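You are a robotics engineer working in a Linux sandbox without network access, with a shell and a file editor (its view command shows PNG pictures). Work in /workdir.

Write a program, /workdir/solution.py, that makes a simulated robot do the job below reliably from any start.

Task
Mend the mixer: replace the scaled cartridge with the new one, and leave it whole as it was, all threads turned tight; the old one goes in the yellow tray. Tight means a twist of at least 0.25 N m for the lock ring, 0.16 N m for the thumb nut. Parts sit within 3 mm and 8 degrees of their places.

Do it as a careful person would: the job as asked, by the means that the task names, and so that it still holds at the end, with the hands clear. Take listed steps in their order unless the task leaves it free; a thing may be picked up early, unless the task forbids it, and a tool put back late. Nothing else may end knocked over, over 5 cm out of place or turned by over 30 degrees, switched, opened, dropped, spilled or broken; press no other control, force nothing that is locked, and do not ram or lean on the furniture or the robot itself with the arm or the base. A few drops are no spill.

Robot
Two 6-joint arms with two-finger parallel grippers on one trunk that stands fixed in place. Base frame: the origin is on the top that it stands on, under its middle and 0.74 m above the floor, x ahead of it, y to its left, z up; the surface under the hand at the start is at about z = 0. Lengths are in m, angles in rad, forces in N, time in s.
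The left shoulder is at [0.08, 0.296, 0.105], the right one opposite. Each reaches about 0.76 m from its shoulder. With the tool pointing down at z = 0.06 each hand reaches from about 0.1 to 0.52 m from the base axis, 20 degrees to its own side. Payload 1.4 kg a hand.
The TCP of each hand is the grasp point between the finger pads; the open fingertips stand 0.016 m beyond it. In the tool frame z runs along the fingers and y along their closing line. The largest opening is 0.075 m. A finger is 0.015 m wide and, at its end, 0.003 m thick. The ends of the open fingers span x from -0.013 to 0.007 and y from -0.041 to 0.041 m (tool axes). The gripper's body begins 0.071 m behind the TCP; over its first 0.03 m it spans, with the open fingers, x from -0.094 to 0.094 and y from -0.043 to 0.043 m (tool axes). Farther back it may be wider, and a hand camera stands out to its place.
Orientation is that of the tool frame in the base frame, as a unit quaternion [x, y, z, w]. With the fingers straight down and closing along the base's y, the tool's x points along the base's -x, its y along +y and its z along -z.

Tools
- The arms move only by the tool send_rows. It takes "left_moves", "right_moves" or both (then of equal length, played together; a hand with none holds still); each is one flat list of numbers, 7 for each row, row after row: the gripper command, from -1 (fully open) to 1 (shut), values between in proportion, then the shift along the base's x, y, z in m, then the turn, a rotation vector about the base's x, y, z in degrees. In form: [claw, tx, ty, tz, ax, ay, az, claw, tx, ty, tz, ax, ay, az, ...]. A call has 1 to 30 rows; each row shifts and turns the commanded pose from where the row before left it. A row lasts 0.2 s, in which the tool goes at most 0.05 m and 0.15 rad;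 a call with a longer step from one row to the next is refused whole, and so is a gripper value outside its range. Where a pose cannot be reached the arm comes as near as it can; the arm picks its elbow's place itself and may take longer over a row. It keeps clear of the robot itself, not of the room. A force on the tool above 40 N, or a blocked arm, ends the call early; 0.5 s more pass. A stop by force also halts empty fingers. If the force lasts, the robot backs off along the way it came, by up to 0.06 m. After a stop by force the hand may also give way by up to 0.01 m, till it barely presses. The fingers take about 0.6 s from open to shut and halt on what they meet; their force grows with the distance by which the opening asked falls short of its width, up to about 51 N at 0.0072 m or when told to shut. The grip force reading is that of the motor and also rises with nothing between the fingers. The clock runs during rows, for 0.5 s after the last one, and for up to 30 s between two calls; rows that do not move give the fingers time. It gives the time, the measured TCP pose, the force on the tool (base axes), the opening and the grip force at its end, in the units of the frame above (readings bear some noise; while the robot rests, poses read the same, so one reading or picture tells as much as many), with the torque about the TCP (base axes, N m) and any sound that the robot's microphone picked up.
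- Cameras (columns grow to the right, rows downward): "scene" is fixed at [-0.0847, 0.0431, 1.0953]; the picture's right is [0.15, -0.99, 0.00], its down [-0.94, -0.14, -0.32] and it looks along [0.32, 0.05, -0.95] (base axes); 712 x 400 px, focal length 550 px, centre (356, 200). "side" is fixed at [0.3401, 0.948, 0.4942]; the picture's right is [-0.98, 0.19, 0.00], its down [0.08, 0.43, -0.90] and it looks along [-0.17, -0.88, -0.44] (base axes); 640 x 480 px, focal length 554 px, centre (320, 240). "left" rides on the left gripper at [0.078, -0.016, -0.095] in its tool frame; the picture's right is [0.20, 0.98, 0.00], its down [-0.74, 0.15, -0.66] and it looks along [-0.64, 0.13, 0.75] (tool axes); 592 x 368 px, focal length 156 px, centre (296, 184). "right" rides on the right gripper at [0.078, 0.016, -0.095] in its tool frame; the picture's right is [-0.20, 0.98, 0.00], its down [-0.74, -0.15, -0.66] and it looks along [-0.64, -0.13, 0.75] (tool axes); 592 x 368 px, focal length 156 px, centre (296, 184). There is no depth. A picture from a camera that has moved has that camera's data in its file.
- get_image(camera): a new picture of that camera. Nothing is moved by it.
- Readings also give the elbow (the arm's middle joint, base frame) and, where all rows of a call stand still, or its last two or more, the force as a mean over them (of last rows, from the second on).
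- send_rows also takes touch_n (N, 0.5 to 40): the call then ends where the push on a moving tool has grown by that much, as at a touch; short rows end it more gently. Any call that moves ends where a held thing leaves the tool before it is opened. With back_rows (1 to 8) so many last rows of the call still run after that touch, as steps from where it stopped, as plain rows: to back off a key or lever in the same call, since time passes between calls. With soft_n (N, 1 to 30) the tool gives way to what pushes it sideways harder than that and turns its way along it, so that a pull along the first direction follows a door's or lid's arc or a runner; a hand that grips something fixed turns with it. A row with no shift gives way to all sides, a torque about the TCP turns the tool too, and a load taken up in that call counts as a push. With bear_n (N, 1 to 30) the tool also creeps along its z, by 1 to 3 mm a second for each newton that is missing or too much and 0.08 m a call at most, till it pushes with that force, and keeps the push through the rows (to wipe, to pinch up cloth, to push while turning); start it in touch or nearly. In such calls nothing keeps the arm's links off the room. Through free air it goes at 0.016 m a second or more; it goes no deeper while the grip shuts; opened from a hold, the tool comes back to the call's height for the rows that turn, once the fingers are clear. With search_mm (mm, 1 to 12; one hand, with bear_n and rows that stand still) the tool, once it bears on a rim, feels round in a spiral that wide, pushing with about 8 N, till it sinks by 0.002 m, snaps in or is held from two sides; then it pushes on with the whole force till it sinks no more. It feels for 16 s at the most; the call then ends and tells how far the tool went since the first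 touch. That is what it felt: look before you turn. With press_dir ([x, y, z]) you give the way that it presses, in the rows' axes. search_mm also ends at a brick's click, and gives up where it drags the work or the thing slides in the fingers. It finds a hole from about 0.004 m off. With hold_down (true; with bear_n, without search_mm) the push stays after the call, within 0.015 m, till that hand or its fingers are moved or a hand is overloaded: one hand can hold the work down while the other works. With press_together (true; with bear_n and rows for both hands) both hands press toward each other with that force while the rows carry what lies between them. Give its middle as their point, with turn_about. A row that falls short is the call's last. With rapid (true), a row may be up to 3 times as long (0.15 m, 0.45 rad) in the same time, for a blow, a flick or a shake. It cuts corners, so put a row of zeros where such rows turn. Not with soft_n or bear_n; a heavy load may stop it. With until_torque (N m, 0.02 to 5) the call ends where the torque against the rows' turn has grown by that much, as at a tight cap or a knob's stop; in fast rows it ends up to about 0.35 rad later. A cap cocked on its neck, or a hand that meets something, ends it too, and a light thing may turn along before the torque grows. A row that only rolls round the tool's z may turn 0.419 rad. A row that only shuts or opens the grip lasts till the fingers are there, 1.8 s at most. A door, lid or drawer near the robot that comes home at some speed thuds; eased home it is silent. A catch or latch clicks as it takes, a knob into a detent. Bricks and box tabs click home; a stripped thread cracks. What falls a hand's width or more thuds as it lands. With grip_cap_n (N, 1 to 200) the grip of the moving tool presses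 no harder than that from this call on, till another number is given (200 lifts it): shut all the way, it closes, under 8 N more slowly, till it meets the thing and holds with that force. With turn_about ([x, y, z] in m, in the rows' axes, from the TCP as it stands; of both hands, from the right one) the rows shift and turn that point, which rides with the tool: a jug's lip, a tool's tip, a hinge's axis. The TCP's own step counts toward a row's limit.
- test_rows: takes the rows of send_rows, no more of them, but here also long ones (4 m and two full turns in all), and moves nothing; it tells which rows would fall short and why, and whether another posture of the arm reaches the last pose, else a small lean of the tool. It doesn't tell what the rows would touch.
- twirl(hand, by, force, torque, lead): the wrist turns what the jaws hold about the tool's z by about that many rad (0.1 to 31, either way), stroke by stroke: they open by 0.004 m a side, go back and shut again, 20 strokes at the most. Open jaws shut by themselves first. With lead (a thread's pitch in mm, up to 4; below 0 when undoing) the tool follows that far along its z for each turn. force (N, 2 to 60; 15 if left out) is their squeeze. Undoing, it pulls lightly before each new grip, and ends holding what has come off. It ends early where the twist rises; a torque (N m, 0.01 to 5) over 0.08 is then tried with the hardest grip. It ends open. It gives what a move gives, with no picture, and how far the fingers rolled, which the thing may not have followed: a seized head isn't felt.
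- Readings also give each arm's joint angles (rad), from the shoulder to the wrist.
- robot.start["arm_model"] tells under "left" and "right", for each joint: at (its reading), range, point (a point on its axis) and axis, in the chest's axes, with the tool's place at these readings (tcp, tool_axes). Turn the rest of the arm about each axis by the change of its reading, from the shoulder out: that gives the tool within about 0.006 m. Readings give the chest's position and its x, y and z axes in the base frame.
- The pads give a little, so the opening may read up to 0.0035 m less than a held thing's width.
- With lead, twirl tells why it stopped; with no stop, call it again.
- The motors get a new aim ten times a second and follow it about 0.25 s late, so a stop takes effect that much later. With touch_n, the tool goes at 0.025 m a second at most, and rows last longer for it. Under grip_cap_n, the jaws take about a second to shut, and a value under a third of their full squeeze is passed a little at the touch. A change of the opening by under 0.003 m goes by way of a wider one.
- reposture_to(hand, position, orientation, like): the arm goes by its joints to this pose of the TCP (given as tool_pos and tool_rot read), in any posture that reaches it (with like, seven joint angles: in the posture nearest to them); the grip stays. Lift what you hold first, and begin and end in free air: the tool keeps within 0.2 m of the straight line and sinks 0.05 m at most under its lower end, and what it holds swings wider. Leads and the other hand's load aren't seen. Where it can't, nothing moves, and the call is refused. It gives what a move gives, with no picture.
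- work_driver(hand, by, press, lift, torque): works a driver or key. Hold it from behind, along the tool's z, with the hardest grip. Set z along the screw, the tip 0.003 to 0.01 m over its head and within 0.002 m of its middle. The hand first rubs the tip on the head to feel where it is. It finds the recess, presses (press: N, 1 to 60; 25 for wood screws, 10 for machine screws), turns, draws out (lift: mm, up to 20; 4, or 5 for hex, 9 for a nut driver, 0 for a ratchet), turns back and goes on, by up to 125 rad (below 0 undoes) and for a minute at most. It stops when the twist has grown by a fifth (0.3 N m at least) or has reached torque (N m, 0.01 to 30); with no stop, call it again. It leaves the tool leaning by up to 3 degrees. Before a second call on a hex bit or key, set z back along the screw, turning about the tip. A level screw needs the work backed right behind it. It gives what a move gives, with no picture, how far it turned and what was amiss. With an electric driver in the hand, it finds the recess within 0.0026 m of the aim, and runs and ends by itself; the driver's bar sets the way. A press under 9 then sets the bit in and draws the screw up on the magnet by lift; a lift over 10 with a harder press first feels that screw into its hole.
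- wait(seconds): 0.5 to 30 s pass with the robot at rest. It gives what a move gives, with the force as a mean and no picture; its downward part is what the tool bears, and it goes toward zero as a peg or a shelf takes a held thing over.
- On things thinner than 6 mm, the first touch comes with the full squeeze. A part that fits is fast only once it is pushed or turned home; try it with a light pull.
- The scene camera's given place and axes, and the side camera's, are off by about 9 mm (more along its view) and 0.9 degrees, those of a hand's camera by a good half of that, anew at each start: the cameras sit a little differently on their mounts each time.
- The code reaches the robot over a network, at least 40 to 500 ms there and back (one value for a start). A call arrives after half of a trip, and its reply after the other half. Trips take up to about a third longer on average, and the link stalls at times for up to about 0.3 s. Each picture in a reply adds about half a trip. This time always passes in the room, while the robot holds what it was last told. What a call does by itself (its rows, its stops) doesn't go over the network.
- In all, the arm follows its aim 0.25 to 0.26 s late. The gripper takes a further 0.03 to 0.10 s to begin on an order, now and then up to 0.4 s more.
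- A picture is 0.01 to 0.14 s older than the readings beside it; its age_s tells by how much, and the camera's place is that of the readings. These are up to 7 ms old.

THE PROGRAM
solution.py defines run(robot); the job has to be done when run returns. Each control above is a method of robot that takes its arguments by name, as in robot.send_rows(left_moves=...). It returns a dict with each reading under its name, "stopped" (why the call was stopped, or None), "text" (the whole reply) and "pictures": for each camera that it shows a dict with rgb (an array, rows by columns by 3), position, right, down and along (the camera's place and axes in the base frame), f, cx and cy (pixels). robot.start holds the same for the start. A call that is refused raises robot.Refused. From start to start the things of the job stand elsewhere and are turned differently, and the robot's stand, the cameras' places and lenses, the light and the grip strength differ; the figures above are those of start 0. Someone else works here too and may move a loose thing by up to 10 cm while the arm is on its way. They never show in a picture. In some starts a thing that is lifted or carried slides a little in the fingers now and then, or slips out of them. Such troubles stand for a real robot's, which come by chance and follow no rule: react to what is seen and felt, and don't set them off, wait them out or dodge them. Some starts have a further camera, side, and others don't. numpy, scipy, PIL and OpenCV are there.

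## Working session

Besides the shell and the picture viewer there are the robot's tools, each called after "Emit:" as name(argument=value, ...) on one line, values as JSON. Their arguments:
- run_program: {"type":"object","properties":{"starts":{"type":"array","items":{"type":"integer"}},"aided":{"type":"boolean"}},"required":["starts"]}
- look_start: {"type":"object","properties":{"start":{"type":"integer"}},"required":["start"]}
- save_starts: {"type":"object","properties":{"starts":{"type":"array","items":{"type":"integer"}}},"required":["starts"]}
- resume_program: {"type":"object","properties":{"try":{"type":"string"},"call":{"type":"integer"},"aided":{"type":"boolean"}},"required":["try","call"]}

Start 0 reads:
t: 0.0
left_tool_pos: [0.3874, 0.2209, 0.1271]
left_tool_rot: [0.003, 1.0, -0.004, -0.004]
left_ft_force: [1.2, 0.1, -0.3]
left_ft_torque: [0.0, -0.04, 0.01]
left_gripper_width: 0.0749
left_gripper_force: 0.0
left_joint angles: [0.206, 0.428, 0.0, 1.297, 1.422, 1.56, 0.201]
left_elbow: [0.1857, 0.271, 0.3441]
right_tool_pos: [0.398, -0.2938, 0.1253]
right_tool_rot: [0.002, 1.0, 0.005, -0.004]
right_ft_force: [-1.6, -0.3, 0.9]
right_ft_torque: [0.01, 0.0, -0.02]
right_gripper_width: 0.075
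right_gripper_force: 0.1
right_joint angles: [0.01, 0.442, 0.0, 1.285, 1.424, 1.559, 0.014]
right_elbow: [0.1936, -0.2982, 0.3435]
chest position: [0.0, 0.0002, 0.1049]
chest axes: [[1.0, 0.0, 0.0], [0.0, 1.0, 0.0], [0.0, 0.0, 1.0]]
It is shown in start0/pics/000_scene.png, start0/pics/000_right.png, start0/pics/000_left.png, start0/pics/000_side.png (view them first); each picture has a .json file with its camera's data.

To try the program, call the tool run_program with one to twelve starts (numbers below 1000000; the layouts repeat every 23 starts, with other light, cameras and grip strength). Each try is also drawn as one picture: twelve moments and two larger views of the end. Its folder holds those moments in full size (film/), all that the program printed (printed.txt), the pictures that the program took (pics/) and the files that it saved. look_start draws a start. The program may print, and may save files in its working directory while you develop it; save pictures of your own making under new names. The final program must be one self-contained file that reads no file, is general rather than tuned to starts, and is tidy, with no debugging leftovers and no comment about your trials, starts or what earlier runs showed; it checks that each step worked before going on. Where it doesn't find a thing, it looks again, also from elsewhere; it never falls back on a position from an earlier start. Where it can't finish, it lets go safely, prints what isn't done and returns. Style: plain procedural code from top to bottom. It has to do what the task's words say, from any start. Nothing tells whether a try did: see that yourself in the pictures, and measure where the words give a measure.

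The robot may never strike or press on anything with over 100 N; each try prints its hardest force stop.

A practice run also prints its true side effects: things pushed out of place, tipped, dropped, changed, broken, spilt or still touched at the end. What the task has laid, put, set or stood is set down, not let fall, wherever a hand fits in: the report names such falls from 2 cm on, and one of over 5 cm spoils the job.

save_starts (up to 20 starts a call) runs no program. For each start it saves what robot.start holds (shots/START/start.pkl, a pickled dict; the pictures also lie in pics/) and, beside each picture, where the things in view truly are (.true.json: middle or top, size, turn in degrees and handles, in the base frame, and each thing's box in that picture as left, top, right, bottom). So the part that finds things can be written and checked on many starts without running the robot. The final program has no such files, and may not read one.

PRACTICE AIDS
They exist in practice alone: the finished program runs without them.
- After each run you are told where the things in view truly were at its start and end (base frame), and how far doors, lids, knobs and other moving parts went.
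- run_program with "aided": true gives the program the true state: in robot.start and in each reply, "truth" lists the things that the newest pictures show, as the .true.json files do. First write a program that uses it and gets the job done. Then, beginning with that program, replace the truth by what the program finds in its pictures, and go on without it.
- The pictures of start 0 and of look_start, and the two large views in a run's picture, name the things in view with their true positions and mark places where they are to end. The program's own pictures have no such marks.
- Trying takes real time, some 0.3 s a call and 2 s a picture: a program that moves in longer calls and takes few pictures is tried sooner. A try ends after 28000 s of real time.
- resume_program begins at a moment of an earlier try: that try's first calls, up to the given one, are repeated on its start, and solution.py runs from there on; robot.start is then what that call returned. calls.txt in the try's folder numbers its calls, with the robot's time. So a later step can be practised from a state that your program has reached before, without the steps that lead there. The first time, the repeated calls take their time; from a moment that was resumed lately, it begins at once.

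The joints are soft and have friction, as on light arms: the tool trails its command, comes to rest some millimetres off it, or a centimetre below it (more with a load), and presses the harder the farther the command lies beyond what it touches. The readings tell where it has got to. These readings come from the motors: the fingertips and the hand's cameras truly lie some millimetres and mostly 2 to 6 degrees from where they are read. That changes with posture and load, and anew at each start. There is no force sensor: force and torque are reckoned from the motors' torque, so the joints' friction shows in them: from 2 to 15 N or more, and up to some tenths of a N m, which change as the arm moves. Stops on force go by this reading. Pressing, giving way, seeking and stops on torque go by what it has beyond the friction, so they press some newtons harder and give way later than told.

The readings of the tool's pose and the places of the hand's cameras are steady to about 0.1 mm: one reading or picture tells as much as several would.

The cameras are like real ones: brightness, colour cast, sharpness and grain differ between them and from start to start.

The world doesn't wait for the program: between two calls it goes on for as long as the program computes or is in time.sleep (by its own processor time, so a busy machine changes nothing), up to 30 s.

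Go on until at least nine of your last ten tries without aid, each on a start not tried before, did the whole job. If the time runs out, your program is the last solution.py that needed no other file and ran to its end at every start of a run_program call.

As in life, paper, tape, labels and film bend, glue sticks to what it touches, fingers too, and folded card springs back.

```bash
cd /workdir; ls -laR . | head -60; cat start0/pics/*.json; nproc; free -g; python3 -V; pip list 2>/dev/null
```

```text
.:
total 16
drwxr-xr-x  4 agent agent 4096 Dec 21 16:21 .
drwxr-xr-x 22 root  root  4096 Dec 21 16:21 ..
drwxr-xr-x  2 agent agent 4096 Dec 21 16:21 pics
drwxr-xr-x  3 agent agent 4096 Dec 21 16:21 start0

./pics:
total 8
drwxr-xr-x 2 agent agent 4096 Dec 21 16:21 .
drwxr-xr-x 4 agent agent 4096 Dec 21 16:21 ..

./start0:
total 12
drwxr-xr-x 3 agent agent 4096 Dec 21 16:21 .
drwxr-xr-x 4 agent agent 4096 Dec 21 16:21 ..
drwxr-xr-x 2 agent agent 4096 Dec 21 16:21 pics

./start0/pics:
total 1328
drwxr-xr-x 2 agent agent   4096 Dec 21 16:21 .
drwxr-xr-x 3 agent agent   4096 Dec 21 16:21 ..
-rw-r--r-- 1 agent agent    199 Jan  1  1970 000_left.json
-rw-r--r-- 1 agent agent 275257 Jan  1  1970 000_left.png
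-rw-r--r-- 1 agent agent    199 Jan  1  1970 000_right.json
-rw-r--r-- 1 agent agent 245933 Jan  1  1970 000_right.png
-rw-r--r-- 1 agent agent    198 Jan  1  1970 000_scene.json
-rw-r--r-- 1 agent agent 347819 Jan  1  1970 000_scene.png
-rw-r--r-- 1 agent agent    194 Jan  1  1970 000_side.json
-rw-r--r-- 1 agent agent 457904 Jan  1  1970 000_side.png
{"position": [0.3107, 0.2066, 0.2227], "right": [-0.1975, 0.9803, -0.0063], "down": [0.7444, 0.1541, 0.6497], "along": [0.6379, 0.1236, -0.7601], "f": 156.0, "cx": 296.0, "cy": 184.0, "age_s": 0.014}{"position": [0.3206, -0.2785, 0.2202], "right": [0.2062, 0.9785, 0.009], "down": [0.7449, -0.1629, 0.6471], "along": [0.6346, -0.1268, -0.7624], "f": 156.0, "cx": 296.0, "cy": 184.0, "age_s": 0.019}{"position": [-0.0847, 0.0431, 1.0953], "right": [0.1461, -0.9893, 0.0], "down": [-0.9378, -0.1385, -0.3185], "along": [0.315, 0.0465, -0.9479], "f": 549.5, "cx": 356.0, "cy": 200.0, "age_s": 0.073}{"position": [0.3401, 0.948, 0.4942], "right": [-0.9827, 0.1854, 0.0], "down": [0.0816, 0.4324, -0.898], "along": [-0.1665, -0.8824, -0.44], "f": 554.2, "cx": 320.0, "cy": 240.0, "age_s": 0.078}2
               total        used        free      shared  buff/cache   available
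Mem:               3           0           3           0           0           3
Swap:              0           0           0
Python 3.13.15
```

View /workdir/start0/pics/000_scene.png

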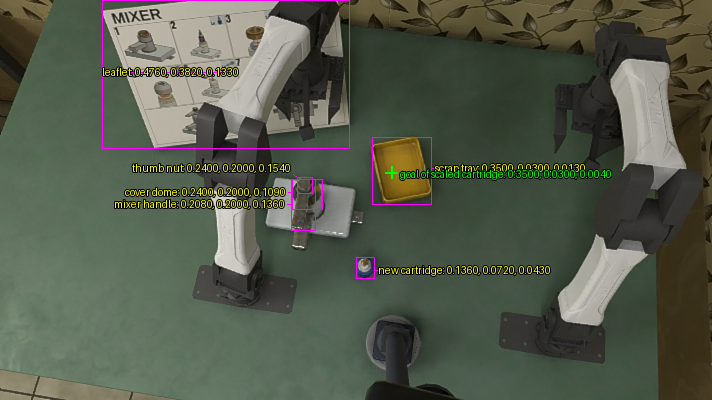

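View /workdir/start0/pics/000_side.png

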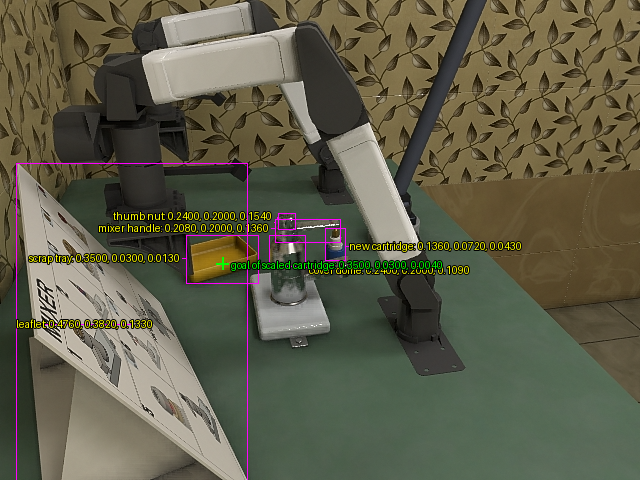

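View /workdir/start0/pics/000_left.png

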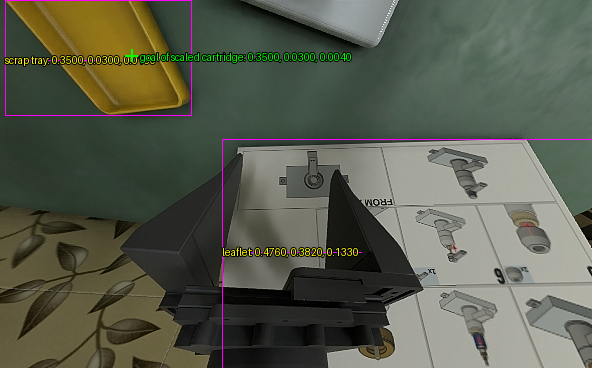

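View /workdir/start0/pics/000_right.png

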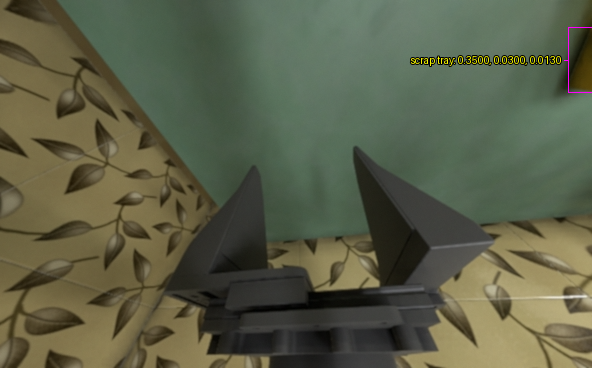

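Emit:
save_starts(starts=[0,1,2,3,4,5,6,7,8,9,10,11])

```text
shots/0: start.pkl, pics/000_scene.true.json, pics/000_right.true.json, pics/000_left.true.json, pics/000_side.true.json
shots/1: start.pkl, pics/000_scene.true.json, pics/000_right.true.json, pics/000_left.true.json, pics/000_side.true.json
shots/2: start.pkl, pics/000_scene.true.json, pics/000_right.true.json, pics/000_left.true.json, pics/000_side.true.json
shots/3: start.pkl, pics/000_scene.true.json, pics/000_right.true.json, pics/000_left.true.json, pics/000_side.true.json
shots/4: start.pkl, pics/000_scene.true.json, pics/000_right.true.json, pics/000_left.true.json, pics/000_side.true.json
shots/5: start.pkl, pics/000_scene.true.json, pics/000_right.true.json, pics/000_left.true.json, pics/000_side.true.json
shots/6: start.pkl, pics/000_scene.true.json, pics/000_right.true.json, pics/000_left.true.json, pics/000_side.true.json
shots/7: start.pkl, pics/000_scene.true.json, pics/000_right.true.json, pics/000_left.true.json, pics/000_side.true.json
shots/8: start.pkl, pics/000_scene.true.json, pics/000_right.true.json, pics/000_left.true.json, pics/000_side.true.json
shots/9: start.pkl, pics/000_scene.true.json, pics/000_right.true.json, pics/000_left.true.json, pics/000_side.true.json
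shots/10: start.pkl, pics/000_scene.true.json, pics/000_right.true.json, pics/000_left.true.json, pics/000_side.true.json
shots/11: start.pkl, pics/000_scene.true.json, pics/000_right.true.json, pics/000_left.true.json, pics/000_side.true.json
```

```bash
cd /workdir; ls -R shots/0 shots/1; cat shots/0/pics/*.true.json; python3 -c "
import pickle
d=pickle.load(open('shots/0/start.pkl','rb'))
for k,v in d.items():
    if k=='pictures':
        for c,p in v.items(): print(c,{a:(b if a!='rgb' else b.shape) for a,b in p.items()})
    else: print(k,':',v)
"; python3 -c "
import numpy, scipy, cv2, PIL; print(numpy.__version__, scipy.__version__, cv2.__version__, PIL.__version__)
import matplotlib"
```

```text
shots/0:
pics
start.pkl

shots/0/pics:
000_left.json
000_left.png
000_left.true.json
000_right.json
000_right.png
000_right.true.json
000_scene.json
000_scene.png
000_scene.true.json
000_side.json
000_side.png
000_side.true.json

shots/1:
pics
start.pkl

shots/1/pics:
000_left.json
000_left.png
000_left.true.json
000_right.json
000_right.png
000_right.true.json
000_scene.json
000_scene.png
000_scene.true.json
000_side.json
000_side.png
000_side.true.json
{"time_s": 0.0, "things": [{"name": "new cartridge", "centre": [0.136, 0.072, 0.043], "size": [0.034, 0.037, 0.086], "yaw": 43.0, "tilt": 0, "foot_top_z": [0.0, 0.086]}, {"name": "mixer handle", "centre": [0.208, 0.2, 0.136], "size": [0.032, 0.096, 0.02], "yaw": -90.0, "tilt": 0, "foot_top_z": [0.126, 0.146]}, {"name": "cover dome", "centre": [0.24, 0.2, 0.109], "size": [0.053, 0.053, 0.033], "yaw": -90.0, "tilt": 0, "foot_top_z": [0.092, 0.125]}, {"name": "thumb nut", "centre": [0.24, 0.2, 0.154], "size": [0.025, 0.025, 0.016], "yaw": -90.0, "tilt": 0, "foot_top_z": [0.146, 0.162]}, {"name": "yellow tray", "top": [0.35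, 0.03, 0.004], "size": [0.124, 0.094], "yaw": -160.0}, {"name": "leaflet", "centre": [0.476, 0.382, 0.133], "size": [0.42, 0.193, 0.265], "yaw": -74.0, "tilt": 0, "foot_top_z": [0.0, 0.265], "box": [222, 139, 592, 368]}, {"name": "scrap tray", "centre": [0.35, 0.03, 0.013], "size": [0.13, 0.1, 0.025], "yaw": -160.0, "tilt": 0, "foot_top_z": [0.0, 0.025], "box": [5, 0, 191, 115]}]}{"time_s": 0.0, "things": [{"name": "new cartridge", "centre": [0.136, 0.072, 0.043], "size": [0.034, 0.037, 0.086], "yaw": 43.0, "tilt": 0, "foot_top_z": [0.0, 0.086]}, {"name": "mixer handle", "centre": [0.208, 0.2, 0.136], "size": [0.032, 0.096, 0.02], "yaw": -90.0, "tilt": 0, "foot_top_z": [0.126, 0.146]}, {"name": "cover dome", "centre": [0.24, 0.2, 0.109], "size": [0.053, 0.053, 0.033], "yaw": -90.0, "tilt": 0, "foot_top_z": [0.092, 0.125]}, {"name": "thumb nut", "centre": [0.24, 0.2, 0.154], "size": [0.025, 0.025, 0.016], "yaw": -90.0, "tilt": 0, "foot_top_z": [0.146, 0.162]}, {"name": "yellow tray", "top": [0.35, 0.03, 0.004], "size": [0.124, 0.094], "yaw": -160.0}, {"name": "leaflet", "centre": [0.476, 0.382, 0.133], "size": [0.42, 0.193, 0.265], "yaw": -74.0, "tilt": 0, "foot_top_z": [0.0, 0.265]}, {"name": "scrap tray", "centre": [0.35, 0.03, 0.013], "size": [0.13, 0.1, 0.025], "yaw": -160.0, "tilt": 0, "foot_top_z": [0.0, 0.025], "box": [568, 27, 592, 92]}]}{"time_s": 0.0, "things": [{"name": "new cartridge", "centre": [0.136, 0.072, 0.043], "size": [0.034, 0.037, 0.086], "yaw": 43.0, "tilt": 0, "foot_top_z": [0.0, 0.086], "box": [356, 257, 374, 278]}, {"name": "mixer handle", "centre": [0.208, 0.2, 0.136], "size": [0.032, 0.096, 0.02], "yaw": -90.0, "tilt": 0, "foot_top_z": [0.126, 0.146], "box": [291, 179, 315, 230]}, {"name": "cover dome", "centre": [0.24, 0.2, 0.109], "size": [0.053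, 0.053, 0.033], "yaw": -90.0, "tilt": 0, "foot_top_z": [0.092, 0.125], "box": [292, 179, 322, 209]}, {"name": "thumb nut", "centre": [0.24, 0.2, 0.154], "size": [0.025, 0.025, 0.016], "yaw": -90.0, "tilt": 0, "foot_top_z": [0.146, 0.162], "box": [297, 177, 312, 193]}, {"name": "yellow tray", "top": [0.35, 0.03, 0.004], "size": [0.124, 0.094], "yaw": -160.0}, {"name": "leaflet", "centre": [0.476, 0.382, 0.133], "size": [0.42, 0.193, 0.265], "yaw": -74.0, "tilt": 0, "foot_top_z": [0.0, 0.265], "box": [102, 0, 349, 148]}, {"name": "scrap tray", "centre": [0.35, 0.03, 0.013], "size": [0.13, 0.1, 0.025], "yaw": -160.0, "tilt": 0, "foot_top_z": [0.0, 0.025], "box": [372, 137, 431, 204]}]}{"time_s": 0.0, "things": [{"name": "new cartridge", "centre": [0.136, 0.072, 0.043], "size": [0.034, 0.037, 0.086], "yaw": 43.0, "tilt": 0, "foot_top_z": [0.0, 0.086], "box": [325, 228, 345, 260]}, {"name": "mixer handle", "centre": [0.208, 0.2, 0.136], "size": [0.032, 0.096, 0.02], "yaw": -90.0, "tilt": 0, "foot_top_z": [0.126, 0.146], "box": [275, 219, 340, 242]}, {"name": "cover dome", "centre": [0.24, 0.2, 0.109], "size": [0.053, 0.053, 0.033], "yaw": -90.0, "tilt": 0, "foot_top_z": [0.092, 0.125], "box": [269, 235, 305, 266]}, {"name": "thumb nut", "centre": [0.24, 0.2, 0.154], "size": [0.025, 0.025, 0.016], "yaw": -90.0, "tilt": 0, "foot_top_z": [0.146, 0.162], "box": [278, 213, 295, 229]}, {"name": "yellow tray", "top": [0.35, 0.03, 0.004], "size": [0.124, 0.094], "yaw": -160.0}, {"name": "leaflet", "centre": [0.476, 0.382, 0.133], "size": [0.42, 0.193, 0.265], "yaw": -74.0, "tilt": 0, "foot_top_z": [0.0, 0.265], "box": [16, 163, 247, 480]}, {"name": "scrap tray", "centre": [0.35, 0.03, 0.013], "size": [0.13, 0.1, 0.025], "yaw": -160.0, "tilt": 0, "foot_top_z": [0.0, 0.025], "box": [186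, 235, 258, 283]}]}stopped : None
text : t: 0.0
left_tool_pos: [0.3874, 0.2209, 0.1271]
left_tool_rot: [0.003, 1.0, -0.004, -0.004]
left_ft_force: [1.2, 0.1, -0.3]
left_ft_torque: [0.0, -0.04, 0.01]
left_gripper_width: 0.0749
left_gripper_force: 0.0
left_joint angles: [0.206, 0.428, 0.0, 1.297, 1.422, 1.56, 0.201]
left_elbow: [0.1857, 0.271, 0.3441]
right_tool_pos: [0.398, -0.2938, 0.1253]
right_tool_rot: [0.002, 1.0, 0.005, -0.004]
right_ft_force: [-1.6, -0.3, 0.9]
right_ft_torque: [0.01, 0.0, -0.02]
right_gripper_width: 0.075
right_gripper_force: 0.1
right_joint angles: [0.01, 0.442, 0.0, 1.285, 1.424, 1.559, 0.014]
right_elbow: [0.1936, -0.2982, 0.3435]
chest position: [0.0, 0.0002, 0.1049]
chest axes: [[1.0, 0.0, 0.0], [0.0, 1.0, 0.0], [0.0, 0.0, 1.0]]
t : 0.0
left_tool_pos : [0.3874, 0.2209, 0.1271]
left_tool_rot : [0.003, 1.0, -0.004, -0.004]
left_ft_force : [1.2, 0.1, -0.3]
left_ft_torque : [0.0, -0.04, 0.01]
left_gripper_width : 0.0749
left_gripper_force : 0.0
left_joint angles : [0.206, 0.428, 0.0, 1.297, 1.422, 1.56, 0.201]
left_elbow : [0.1857, 0.271, 0.3441]
right_tool_pos : [0.398, -0.2938, 0.1253]
right_tool_rot : [0.002, 1.0, 0.005, -0.004]
right_ft_force : [-1.6, -0.3, 0.9]
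right_ft_torque : [0.01, 0.0, -0.02]
right_gripper_width : 0.075
right_gripper_force : 0.1
right_joint angles : [0.01, 0.442, 0.0, 1.285, 1.424, 1.559, 0.014]
right_elbow : [0.1936, -0.2982, 0.3435]
chest position : [0.0, 0.0002, 0.1049]
chest axes : [[1.0, 0.0, 0.0], [0.0, 1.0, 0.0], [0.0, 0.0, 1.0]]
scene {'position': array([-0.0847,  0.0431,  1.0953]), 'right': array([ 0.1461, -0.9893,  0.    ]), 'down': array([-0.9378, -0.1385, -0.3185]), 'along': array([ 0.315 ,  0.0465, -0.9479]), 'f': 549.5, 'cx': 356.0, 'cy': 200.0, 'age_s': 0.073, 'rgb': (400, 712, 3)}
right {'position': array([ 0.3206, -0.2785,  0.2202]), 'right': array([0.2062, 0.9785, 0.009 ]), 'down': array([ 0.7449, -0.1629,  0.6471]), 'along': array([ 0.6346, -0.1268, -0.7624]), 'f': 156.0, 'cx': 296.0, 'cy': 184.0, 'age_s': 0.019, 'rgb': (368, 592, 3)}
left {'position': array([0.3107, 0.2066, 0.2227]), 'right': array([-0.1975,  0.9803, -0.0063]), 'down': array([0.7444, 0.1541, 0.6497]), 'along': array([ 0.6379,  0.1236, -0.7601]), 'f': 156.0, 'cx': 296.0, 'cy': 184.0, 'age_s': 0.014, 'rgb': (368, 592, 3)}
side {'position': array([0.3401, 0.948 , 0.4942]), 'right': array([-0.9827,  0.1854,  0.    ]), 'down': array([ 0.0816,  0.4324, -0.898 ]), 'along': array([-0.1665, -0.8824, -0.44  ]), 'f': 554.2, 'cx': 320.0, 'cy': 240.0, 'age_s': 0.078, 'rgb': (480, 640, 3)}
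arm_model : {'left': {'at': [0.20595, 0.42848, 0.0, 1.29591, 1.42227, 1.56067, 0.20071], 'range': [[-2.58309, 3.01942], [-1.53589, 2.05949], [0.0, 0.0], [0.03491, 3.05433], [-1.53589, 1.53589], [0.03491, 3.10669], [-2.05949, 2.05949]], 'point': [[0.06, 0.3, -0.0409], [0.0796, 0.2959, 0.0], [0.0796, 0.2959, 0.0], [0.1869, 0.2734, 0.2402], [0.4329, 0.222, 0.262], [0.4712, 0.2141, 0.1878], [0.4323, 0.2218, 0.1527]], 'axis': [[0.0, 0.0, -1.0], [0.2046, 0.9789, 0.0], [0.0, 0.0, 0.0], [0.2046, 0.9789, 0.0], [0.2046, 0.9789, 0.0], [0.9788, -0.2046, -0.0052], [0.0071, 0.0089, 0.9999]], 'slides': [False, False, False, False, False, False, False], 'tcp': [0.3874, 0.2209, 0.022], 'tool_axes': [[-1.0, 0.0054, 0.0071], [0.0053, 0.9999, -0.0089], [-0.0071, -0.0089, -0.9999]]}, 'right': {'at': [0.01065, 0.44209, 0.0, 1.28474, 1.42401, 1.55928, 0.01379], 'range': [[-2.58309, 3.01942], [-1.53589, 2.05949], [0.0, 0.0], [0.03491, 3.05433], [-1.53589, 1.53589], [0.03491, 3.10669], [-2.05949, 2.05949]], 'point': [[0.06, -0.3, -0.0409], [0.08, -0.2998, 0.0], [0.08, -0.2998, 0.0], [0.1929, -0.2986, 0.2387], [0.4443, -0.2959, 0.2599], [0.4831, -0.2955, 0.1855], [0.4432, -0.2955, 0.1506]], 'axis': [[0.0, 0.0, 1.0], [-0.0106, 0.9999, 0.0], [0.0, 0.0, 0.0], [-0.0106, 0.9999, 0.0], [-0.0106, 0.9999, 0.0], [-0.9999, -0.0106, 0.0093], [-0.0094, 0.0113, -0.9999]], 'slides': [False, False, False, False, False, False, False], 'tcp': [0.398, -0.2939, 0.02], 'tool_axes': [[-1.0, 0.0032, 0.0094], [0.0033, 0.9999, 0.0113], [-0.0094, 0.0113, -0.9999]]}}
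2.3.5 1.16.1 4.12.0 12.3.0Traceback (most recent call last):
  File "<string>", line 3, in <module>
    import matplotlib
ModuleNotFoundError: No module named 'matplotlib'
```

Emit:
save_starts(starts=[12,13,14,15,16,17,18,19,20,21,22])

```text
shots/12: start.pkl, pics/000_scene.true.json, pics/000_right.true.json, pics/000_left.true.json, pics/000_side.true.json
shots/13: start.pkl, pics/000_scene.true.json, pics/000_right.true.json, pics/000_left.true.json, pics/000_side.true.json
shots/14: start.pkl, pics/000_scene.true.json, pics/000_right.true.json, pics/000_left.true.json, pics/000_side.true.json
shots/15: start.pkl, pics/000_scene.true.json, pics/000_right.true.json, pics/000_left.true.json, pics/000_side.true.json
shots/16: start.pkl, pics/000_scene.true.json, pics/000_right.true.json, pics/000_left.true.json, pics/000_side.true.json
shots/17: start.pkl, pics/000_scene.true.json, pics/000_right.true.json, pics/000_left.true.json, pics/000_side.true.json
shots/18: start.pkl, pics/000_scene.true.json, pics/000_right.true.json, pics/000_left.true.json, pics/000_side.true.json
shots/19: start.pkl, pics/000_scene.true.json, pics/000_right.true.json, pics/000_left.true.json, pics/000_side.true.json
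shots/20: start.pkl, pics/000_scene.true.json, pics/000_right.true.json, pics/000_left.true.json, pics/000_side.true.json
shots/21: start.pkl, pics/000_scene.true.json, pics/000_right.true.json, pics/000_left.true.json, pics/000_side.true.json
shots/22: start.pkl, pics/000_scene.true.json, pics/000_right.true.json, pics/000_left.true.json, pics/000_side.true.json
```

```bash
cd /workdir; mkdir -p tools v; cat > tools/mont.py <<'E'
import sys, cv2, numpy as np
def mont(files, out, cols=3, scale=1.0, labels=None):
    ims=[cv2.imread(f) if isinstance(f,str) else f for f in files]
    ims=[cv2.resize(i,None,fx=scale,fy=scale,interpolation=cv2.INTER_AREA if scale<1 else cv2.INTER_CUBIC) for i in ims]
    h=max(i.shape[0] for i in ims); w=max(i.shape[1] for i in ims)
    rows=(len(ims)+cols-1)//cols
    M=np.zeros((rows*h,cols*w,3),np.uint8)
    for k,i in enumerate(ims):
        r,c=divmod(k,cols); M[r*h:r*h+i.shape[0],c*w:c*w+i.shape[1]]=i
        lab=labels[k] if labels else (files[k][-28:] if isinstance(files[k],str) else str(k))
        cv2.putText(M,lab,(c*w+3,r*h+12),cv2.FONT_HERSHEY_SIMPLEX,0.4,(0,255,255),1)
    cv2.imwrite(out,M)
if __name__=='__main__':
    mont(sys.argv[4:],sys.argv[1],int(sys.argv[2]),float(sys.argv[3]))
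E
python3 tools/mont.py v/a.png 3 0.9 $(for i in $(seq 0 11); do echo shots/$i/pics/000_scene.png; done)
python3 tools/mont.py v/b.png 3 0.9 $(for i in $(seq 12 22); do echo shots/$i/pics/000_scene.png; done)
python3 - <<'E'
import json,pickle
for s in range(23):
    t=json.load(open(f'shots/{s}/pics/000_scene.true.json'))['things']
    d=pickle.load(open(f'shots/{s}/start.pkl','rb'))
    print(s, list(d['pictures']), d['left_tool_pos'], d['right_tool_pos'], d['pictures']['scene']['position'], d['pictures']['scene']['f'],d['pictures']['left']['f'])
    print('   ',[(x['name'],x.get('centre'),x['yaw'])+((x['size'],) if s<3 else ()) for x in t if x['name']!='yellow tray'])
E
```

```text
0 ['scene', 'right', 'left', 'side'] [0.3874, 0.2209, 0.1271] [0.398, -0.2938, 0.1253] [-0.0847  0.0431  1.0953] 549.5 156.0
    [('new cartridge', [0.136, 0.072, 0.043], 43.0, [0.034, 0.037, 0.086]), ('mixer handle', [0.208, 0.2, 0.136], -90.0, [0.032, 0.096, 0.02]), ('cover dome', [0.24, 0.2, 0.109], -90.0, [0.053, 0.053, 0.033]), ('thumb nut', [0.24, 0.2, 0.154], -90.0, [0.025, 0.025, 0.016]), ('leaflet', [0.476, 0.382, 0.133], -74.0, [0.42, 0.193, 0.265]), ('scrap tray', [0.35, 0.03, 0.013], -160.0, [0.13, 0.1, 0.025])]
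1 ['scene', 'right', 'left', 'side'] [0.3969, 0.2936, 0.118] [0.3968, -0.2941, 0.1256] [0.4921 0.0441 1.1917] 549.5 156.0
    [('new cartridge', [0.16, 0.007, 0.043], -179.0, [0.034, 0.037, 0.086]), ('mixer handle', [0.308, 0.15, 0.136], -90.0, [0.032, 0.096, 0.02]), ('cover dome', [0.34, 0.15, 0.109], -90.0, [0.053, 0.053, 0.033]), ('thumb nut', [0.34, 0.15, 0.154], -90.0, [0.025, 0.025, 0.016]), ('scrap tray', [0.227, -0.153, 0.013], -1.0, [0.13, 0.1, 0.025]), ('leaflet', [0.63, 0.463, 0.133], -89.0, [0.42, 0.193, 0.265])]
2 ['scene', 'right', 'left', 'side'] [0.3978, 0.2942, 0.1278] [0.3975, -0.2939, 0.1265] [ 0.0565 -0.0533  1.2189] 464.5 156.0
    [('new cartridge', [0.253, 0.122, 0.043], -122.0, [0.034, 0.037, 0.086]), ('mixer handle', [0.309, 0.256, 0.136], -103.0, [0.032, 0.096, 0.02]), ('cover dome', [0.34, 0.25, 0.109], -90.0, [0.053, 0.053, 0.033]), ('thumb nut', [0.34, 0.25, 0.154], -93.0, [0.025, 0.025, 0.016]), ('scrap tray', [0.334, -0.095, 0.013], -52.0, [0.13, 0.1, 0.025]), ('leaflet', [0.604, 0.61, 0.133], -103.0, [0.42, 0.193, 0.265])]
3 ['scene', 'right', 'left', 'side'] [0.3055, 0.294, 0.1274] [0.398, -0.2949, 0.1243] [-0.1488  0.0326  1.137 ] 549.5 156.0
    [('new cartridge', [0.159, 0.041, 0.043], 97.0), ('mixer handle', [0.258, 0.15, 0.136], -90.0), ('cover dome', [0.29, 0.15, 0.109], -90.0), ('thumb nut', [0.29, 0.15, 0.154], -90.0), ('leaflet', [0.463, 0.473, 0.133], -89.0), ('scrap tray', [0.172, -0.124, 0.013], -125.0)]
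4 ['scene', 'right', 'left', 'side'] [0.3971, 0.296, 0.1292] [0.3982, -0.2934, 0.1296] [0.3536 0.037  1.2448] 531.6 156.0
    [('new cartridge', [0.268, 0.161, 0.043], 77.0), ('mixer handle', [0.309, 0.256, 0.136], -103.0), ('cover dome', [0.34, 0.25, 0.109], -90.0), ('thumb nut', [0.34, 0.25, 0.154], -93.0), ('scrap tray', [0.274, 0.046, 0.013], -85.0), ('leaflet', [0.643, 0.561, 0.133], -96.0)]
5 ['scene', 'right', 'left', 'side'] [0.3976, 0.2944, 0.1063] [0.3974, -0.2943, 0.1257] [ 0.059  -0.2129  1.081 ] 394.3 156.0
    [('new cartridge', [0.153, 0.063, 0.043], 59.0), ('mixer handle', [0.258, 0.15, 0.136], -90.0), ('cover dome', [0.29, 0.15, 0.109], -90.0), ('thumb nut', [0.29, 0.15, 0.154], -90.0), ('leaflet', [0.577, 0.334, 0.133], -78.0), ('scrap tray', [0.283, -0.192, 0.013], -70.0)]
6 ['scene', 'right', 'left', 'side'] [0.3941, 0.2939, 0.1184] [0.3983, -0.2945, 0.1248] [-0.253  -0.0135  1.4087] 549.5 156.0
    [('new cartridge', [0.163, 0.121, 0.043], -105.0), ('mixer handle', [0.258, 0.15, 0.136], -90.0), ('cover dome', [0.29, 0.15, 0.109], -90.0), ('thumb nut', [0.29, 0.15, 0.154], -90.0), ('leaflet', [0.502, 0.412, 0.133], -72.0), ('scrap tray', [0.143, -0.083, 0.013], -14.0)]
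7 ['scene', 'right', 'left', 'side'] [0.3979, 0.2941, 0.1174] [0.3978, -0.2945, 0.1248] [-0.1507  0.2625  1.1676] 549.5 156.0
    [('new cartridge', [0.191, 0.152, 0.043], -133.0), ('mixer handle', [0.258, 0.2, 0.136], -90.0), ('cover dome', [0.29, 0.2, 0.109], -90.0), ('thumb nut', [0.29, 0.2, 0.154], -90.0), ('leaflet', [0.57, 0.496, 0.133], -104.0), ('scrap tray', [0.194, -0.118, 0.013], -104.0)]
8 ['scene', 'right', 'left', 'side'] [0.388, 0.2204, 0.1263] [0.397, -0.2948, 0.1248] [ 0.0799 -0.1427  1.1442] 462.0 156.0
    [('new cartridge', [0.303, -0.066, 0.043], 37.0), ('mixer handle', [0.308, 0.2, 0.136], -90.0), ('cover dome', [0.34, 0.2, 0.109], -90.0), ('thumb nut', [0.34, 0.2, 0.154], -90.0), ('scrap tray', [0.226, 0.095, 0.013], 6.0), ('leaflet', [0.559, 0.448, 0.133], -92.0)]
9 ['scene', 'right', 'left', 'side'] [0.3979, 0.2943, 0.118] [0.3977, -0.2955, 0.1253] [-0.191   0.2806  1.1626] 549.5 156.0
    [('new cartridge', [0.15, 0.11, 0.043], 139.0), ('mixer handle', [0.308, 0.15, 0.136], -90.0), ('cover dome', [0.34, 0.15, 0.109], -90.0), ('thumb nut', [0.34, 0.15, 0.154], -90.0), ('leaflet', [0.506, 0.518, 0.133], -88.0), ('scrap tray', [0.263, -0.071, 0.013], -100.0)]
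10 ['scene', 'right', 'left', 'side'] [0.3972, 0.2935, 0.1295] [0.3958, -0.2936, 0.1281] [-0.0303  0.1993  1.1607] 466.0 156.0
    [('new cartridge', [0.154, 0.024, 0.043], -135.0), ('mixer handle', [0.258, 0.2, 0.136], -90.0), ('cover dome', [0.29, 0.2, 0.109], -90.0), ('thumb nut', [0.29, 0.2, 0.154], -90.0), ('leaflet', [0.604, 0.383, 0.133], -88.0), ('scrap tray', [0.307, -0.107, 0.013], -69.0)]
11 ['scene', 'right', 'left', 'side'] [0.3063, 0.295, 0.1185] [0.3972, -0.2942, 0.1251] [-0.2846  0.3853  1.4872] 549.5 156.0
    [('new cartridge', [0.271, 0.016, 0.043], -73.0), ('mixer handle', [0.308, 0.15, 0.136], -90.0), ('cover dome', [0.34, 0.15, 0.109], -90.0), ('thumb nut', [0.34, 0.15, 0.154], -90.0), ('scrap tray', [0.224, -0.082, 0.013], 175.0), ('leaflet', [0.488, 0.545, 0.133], -104.0)]
12 ['scene', 'right', 'left', 'side'] [0.3977, 0.2944, 0.1203] [0.3972, -0.2944, 0.1259] [0.0156 0.2933 1.1232] 549.5 156.0
    [('new cartridge', [0.245, -0.127, 0.043], 129.0), ('mixer handle', [0.308, 0.15, 0.136], -90.0), ('cover dome', [0.34, 0.15, 0.109], -90.0), ('thumb nut', [0.34, 0.15, 0.154], -90.0), ('leaflet', [0.57, 0.364, 0.133], -94.0), ('scrap tray', [0.387, -0.093, 0.013], -106.0)]
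13 ['scene', 'right', 'left', 'side'] [0.3052, 0.2945, 0.1186] [0.3974, -0.2945, 0.125] [-0.2579  0.2613  1.5007] 549.5 156.0
    [('new cartridge', [0.224, 0.08, 0.043], -60.0), ('mixer handle', [0.308, 0.15, 0.136], -90.0), ('cover dome', [0.34, 0.15, 0.109], -90.0), ('thumb nut', [0.34, 0.15, 0.154], -90.0), ('scrap tray', [0.233, -0.097, 0.013], -88.0), ('leaflet', [0.495, 0.545, 0.133], -92.0)]
14 ['scene', 'right', 'left', 'side'] [0.3978, 0.2945, 0.1334] [0.3973, -0.2942, 0.1258] [0.1408 0.3319 1.2338] 445.2 156.0
    [('new cartridge', [0.199, 0.108, 0.043], -35.0), ('mixer handle', [0.308, 0.15, 0.136], -90.0), ('cover dome', [0.34, 0.15, 0.109], -90.0), ('thumb nut', [0.34, 0.15, 0.154], -90.0), ('leaflet', [0.546, 0.505, 0.133], -105.0), ('scrap tray', [0.177, -0.081, 0.013], -177.0)]
15 ['scene', 'right', 'left', 'side'] [0.3973, 0.2946, 0.1179] [0.3977, -0.2946, 0.1249] [-0.0312  0.1068  1.1692] 514.0 156.0
    [('new cartridge', [0.192, 0.104, 0.043], 73.0), ('mixer handle', [0.308, 0.15, 0.136], -90.0), ('cover dome', [0.34, 0.15, 0.109], -90.0), ('thumb nut', [0.34, 0.15, 0.154], -90.0), ('scrap tray', [0.336, -0.122, 0.013], -89.0), ('leaflet', [0.656, 0.384, 0.133], -94.0)]
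16 ['scene', 'right', 'left', 'side'] [0.3973, 0.2944, 0.1177] [0.398, -0.2939, 0.1249] [0.1223 0.0919 1.2014] 448.8 156.0
    [('new cartridge', [0.225, 0.051, 0.043], 17.0), ('mixer handle', [0.308, 0.15, 0.136], -90.0), ('cover dome', [0.34, 0.15, 0.109], -90.0), ('thumb nut', [0.34, 0.15, 0.154], -90.0), ('scrap tray', [0.245, -0.128, 0.013], 111.0), ('leaflet', [0.652, 0.427, 0.133], -90.0)]
17 ['scene', 'right', 'left', 'side'] [0.3973, 0.2943, 0.1141] [0.3992, -0.2939, 0.1244] [0.3443 0.1113 1.1643] 485.0 156.0
    [('new cartridge', [0.244, 0.122, 0.043], -11.0), ('mixer handle', [0.308, 0.15, 0.136], -90.0), ('cover dome', [0.34, 0.15, 0.109], -90.0), ('thumb nut', [0.34, 0.15, 0.154], -90.0), ('scrap tray', [0.29, -0.178, 0.013], -92.0), ('leaflet', [0.631, 0.365, 0.133], -86.0)]
18 ['scene', 'right', 'left', 'side'] [0.397, 0.2942, 0.1158] [0.3988, -0.295, 0.1243] [-0.0453  0.226   1.1365] 549.5 156.0
    [('new cartridge', [0.229, 0.058, 0.043], 152.0), ('mixer handle', [0.308, 0.15, 0.136], -90.0), ('cover dome', [0.34, 0.15, 0.109], -90.0), ('thumb nut', [0.34, 0.15, 0.154], -90.0), ('scrap tray', [0.338, -0.129, 0.013], -96.0), ('leaflet', [0.608, 0.369, 0.133], -106.0)]
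19 ['scene', 'right', 'left', 'side'] [0.3973, 0.2935, 0.118] [0.3978, -0.2948, 0.125] [-0.1425  0.1283  1.0941] 549.5 156.0
    [('new cartridge', [0.188, -0.01, 0.043], 117.0), ('mixer handle', [0.308, 0.15, 0.136], -90.0), ('cover dome', [0.34, 0.15, 0.109], -90.0), ('thumb nut', [0.34, 0.15, 0.154], -90.0), ('scrap tray', [0.26, -0.167, 0.013], -58.0), ('leaflet', [0.607, 0.407, 0.133], -79.0)]
20 ['scene', 'right', 'left', 'side'] [0.3974, 0.2943, 0.1167] [0.3982, -0.2946, 0.1248] [0.3516 0.1861 1.1526] 400.8 156.0
    [('new cartridge', [0.191, -0.061, 0.043], -66.0), ('mixer handle', [0.308, 0.15, 0.136], -90.0), ('cover dome', [0.34, 0.15, 0.109], -90.0), ('thumb nut', [0.34, 0.15, 0.154], -90.0), ('leaflet', [0.569, 0.373, 0.133], -86.0), ('scrap tray', [0.356, -0.067, 0.013], -129.0)]
21 ['scene', 'right', 'left', 'side'] [0.3064, 0.2946, 0.1281] [0.3979, -0.2938, 0.1253] [-0.1424  0.0458  1.1588] 549.5 156.0
    [('new cartridge', [0.2, -0.112, 0.043], -21.0), ('mixer handle', [0.208, 0.1, 0.136], -90.0), ('cover dome', [0.24, 0.1, 0.109], -90.0), ('thumb nut', [0.24, 0.1, 0.154], -90.0), ('scrap tray', [0.367, -0.223, 0.013], -64.0), ('leaflet', [0.448, 0.475, 0.133], -88.0)]
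22 ['scene', 'right', 'left', 'side'] [0.3055, 0.2944, 0.1364] [0.3979, -0.2937, 0.125] [0.0965 0.0387 1.1417] 410.9 156.0
    [('new cartridge', [0.234, -0.081, 0.043], -74.0), ('mixer handle', [0.208, 0.1, 0.136], -90.0), ('cover dome', [0.24, 0.1, 0.109], -90.0), ('thumb nut', [0.24, 0.1, 0.154], -90.0), ('leaflet', [0.408, 0.455, 0.133], -84.0), ('scrap tray', [0.361, -0.145, 0.013], -54.0)]
```

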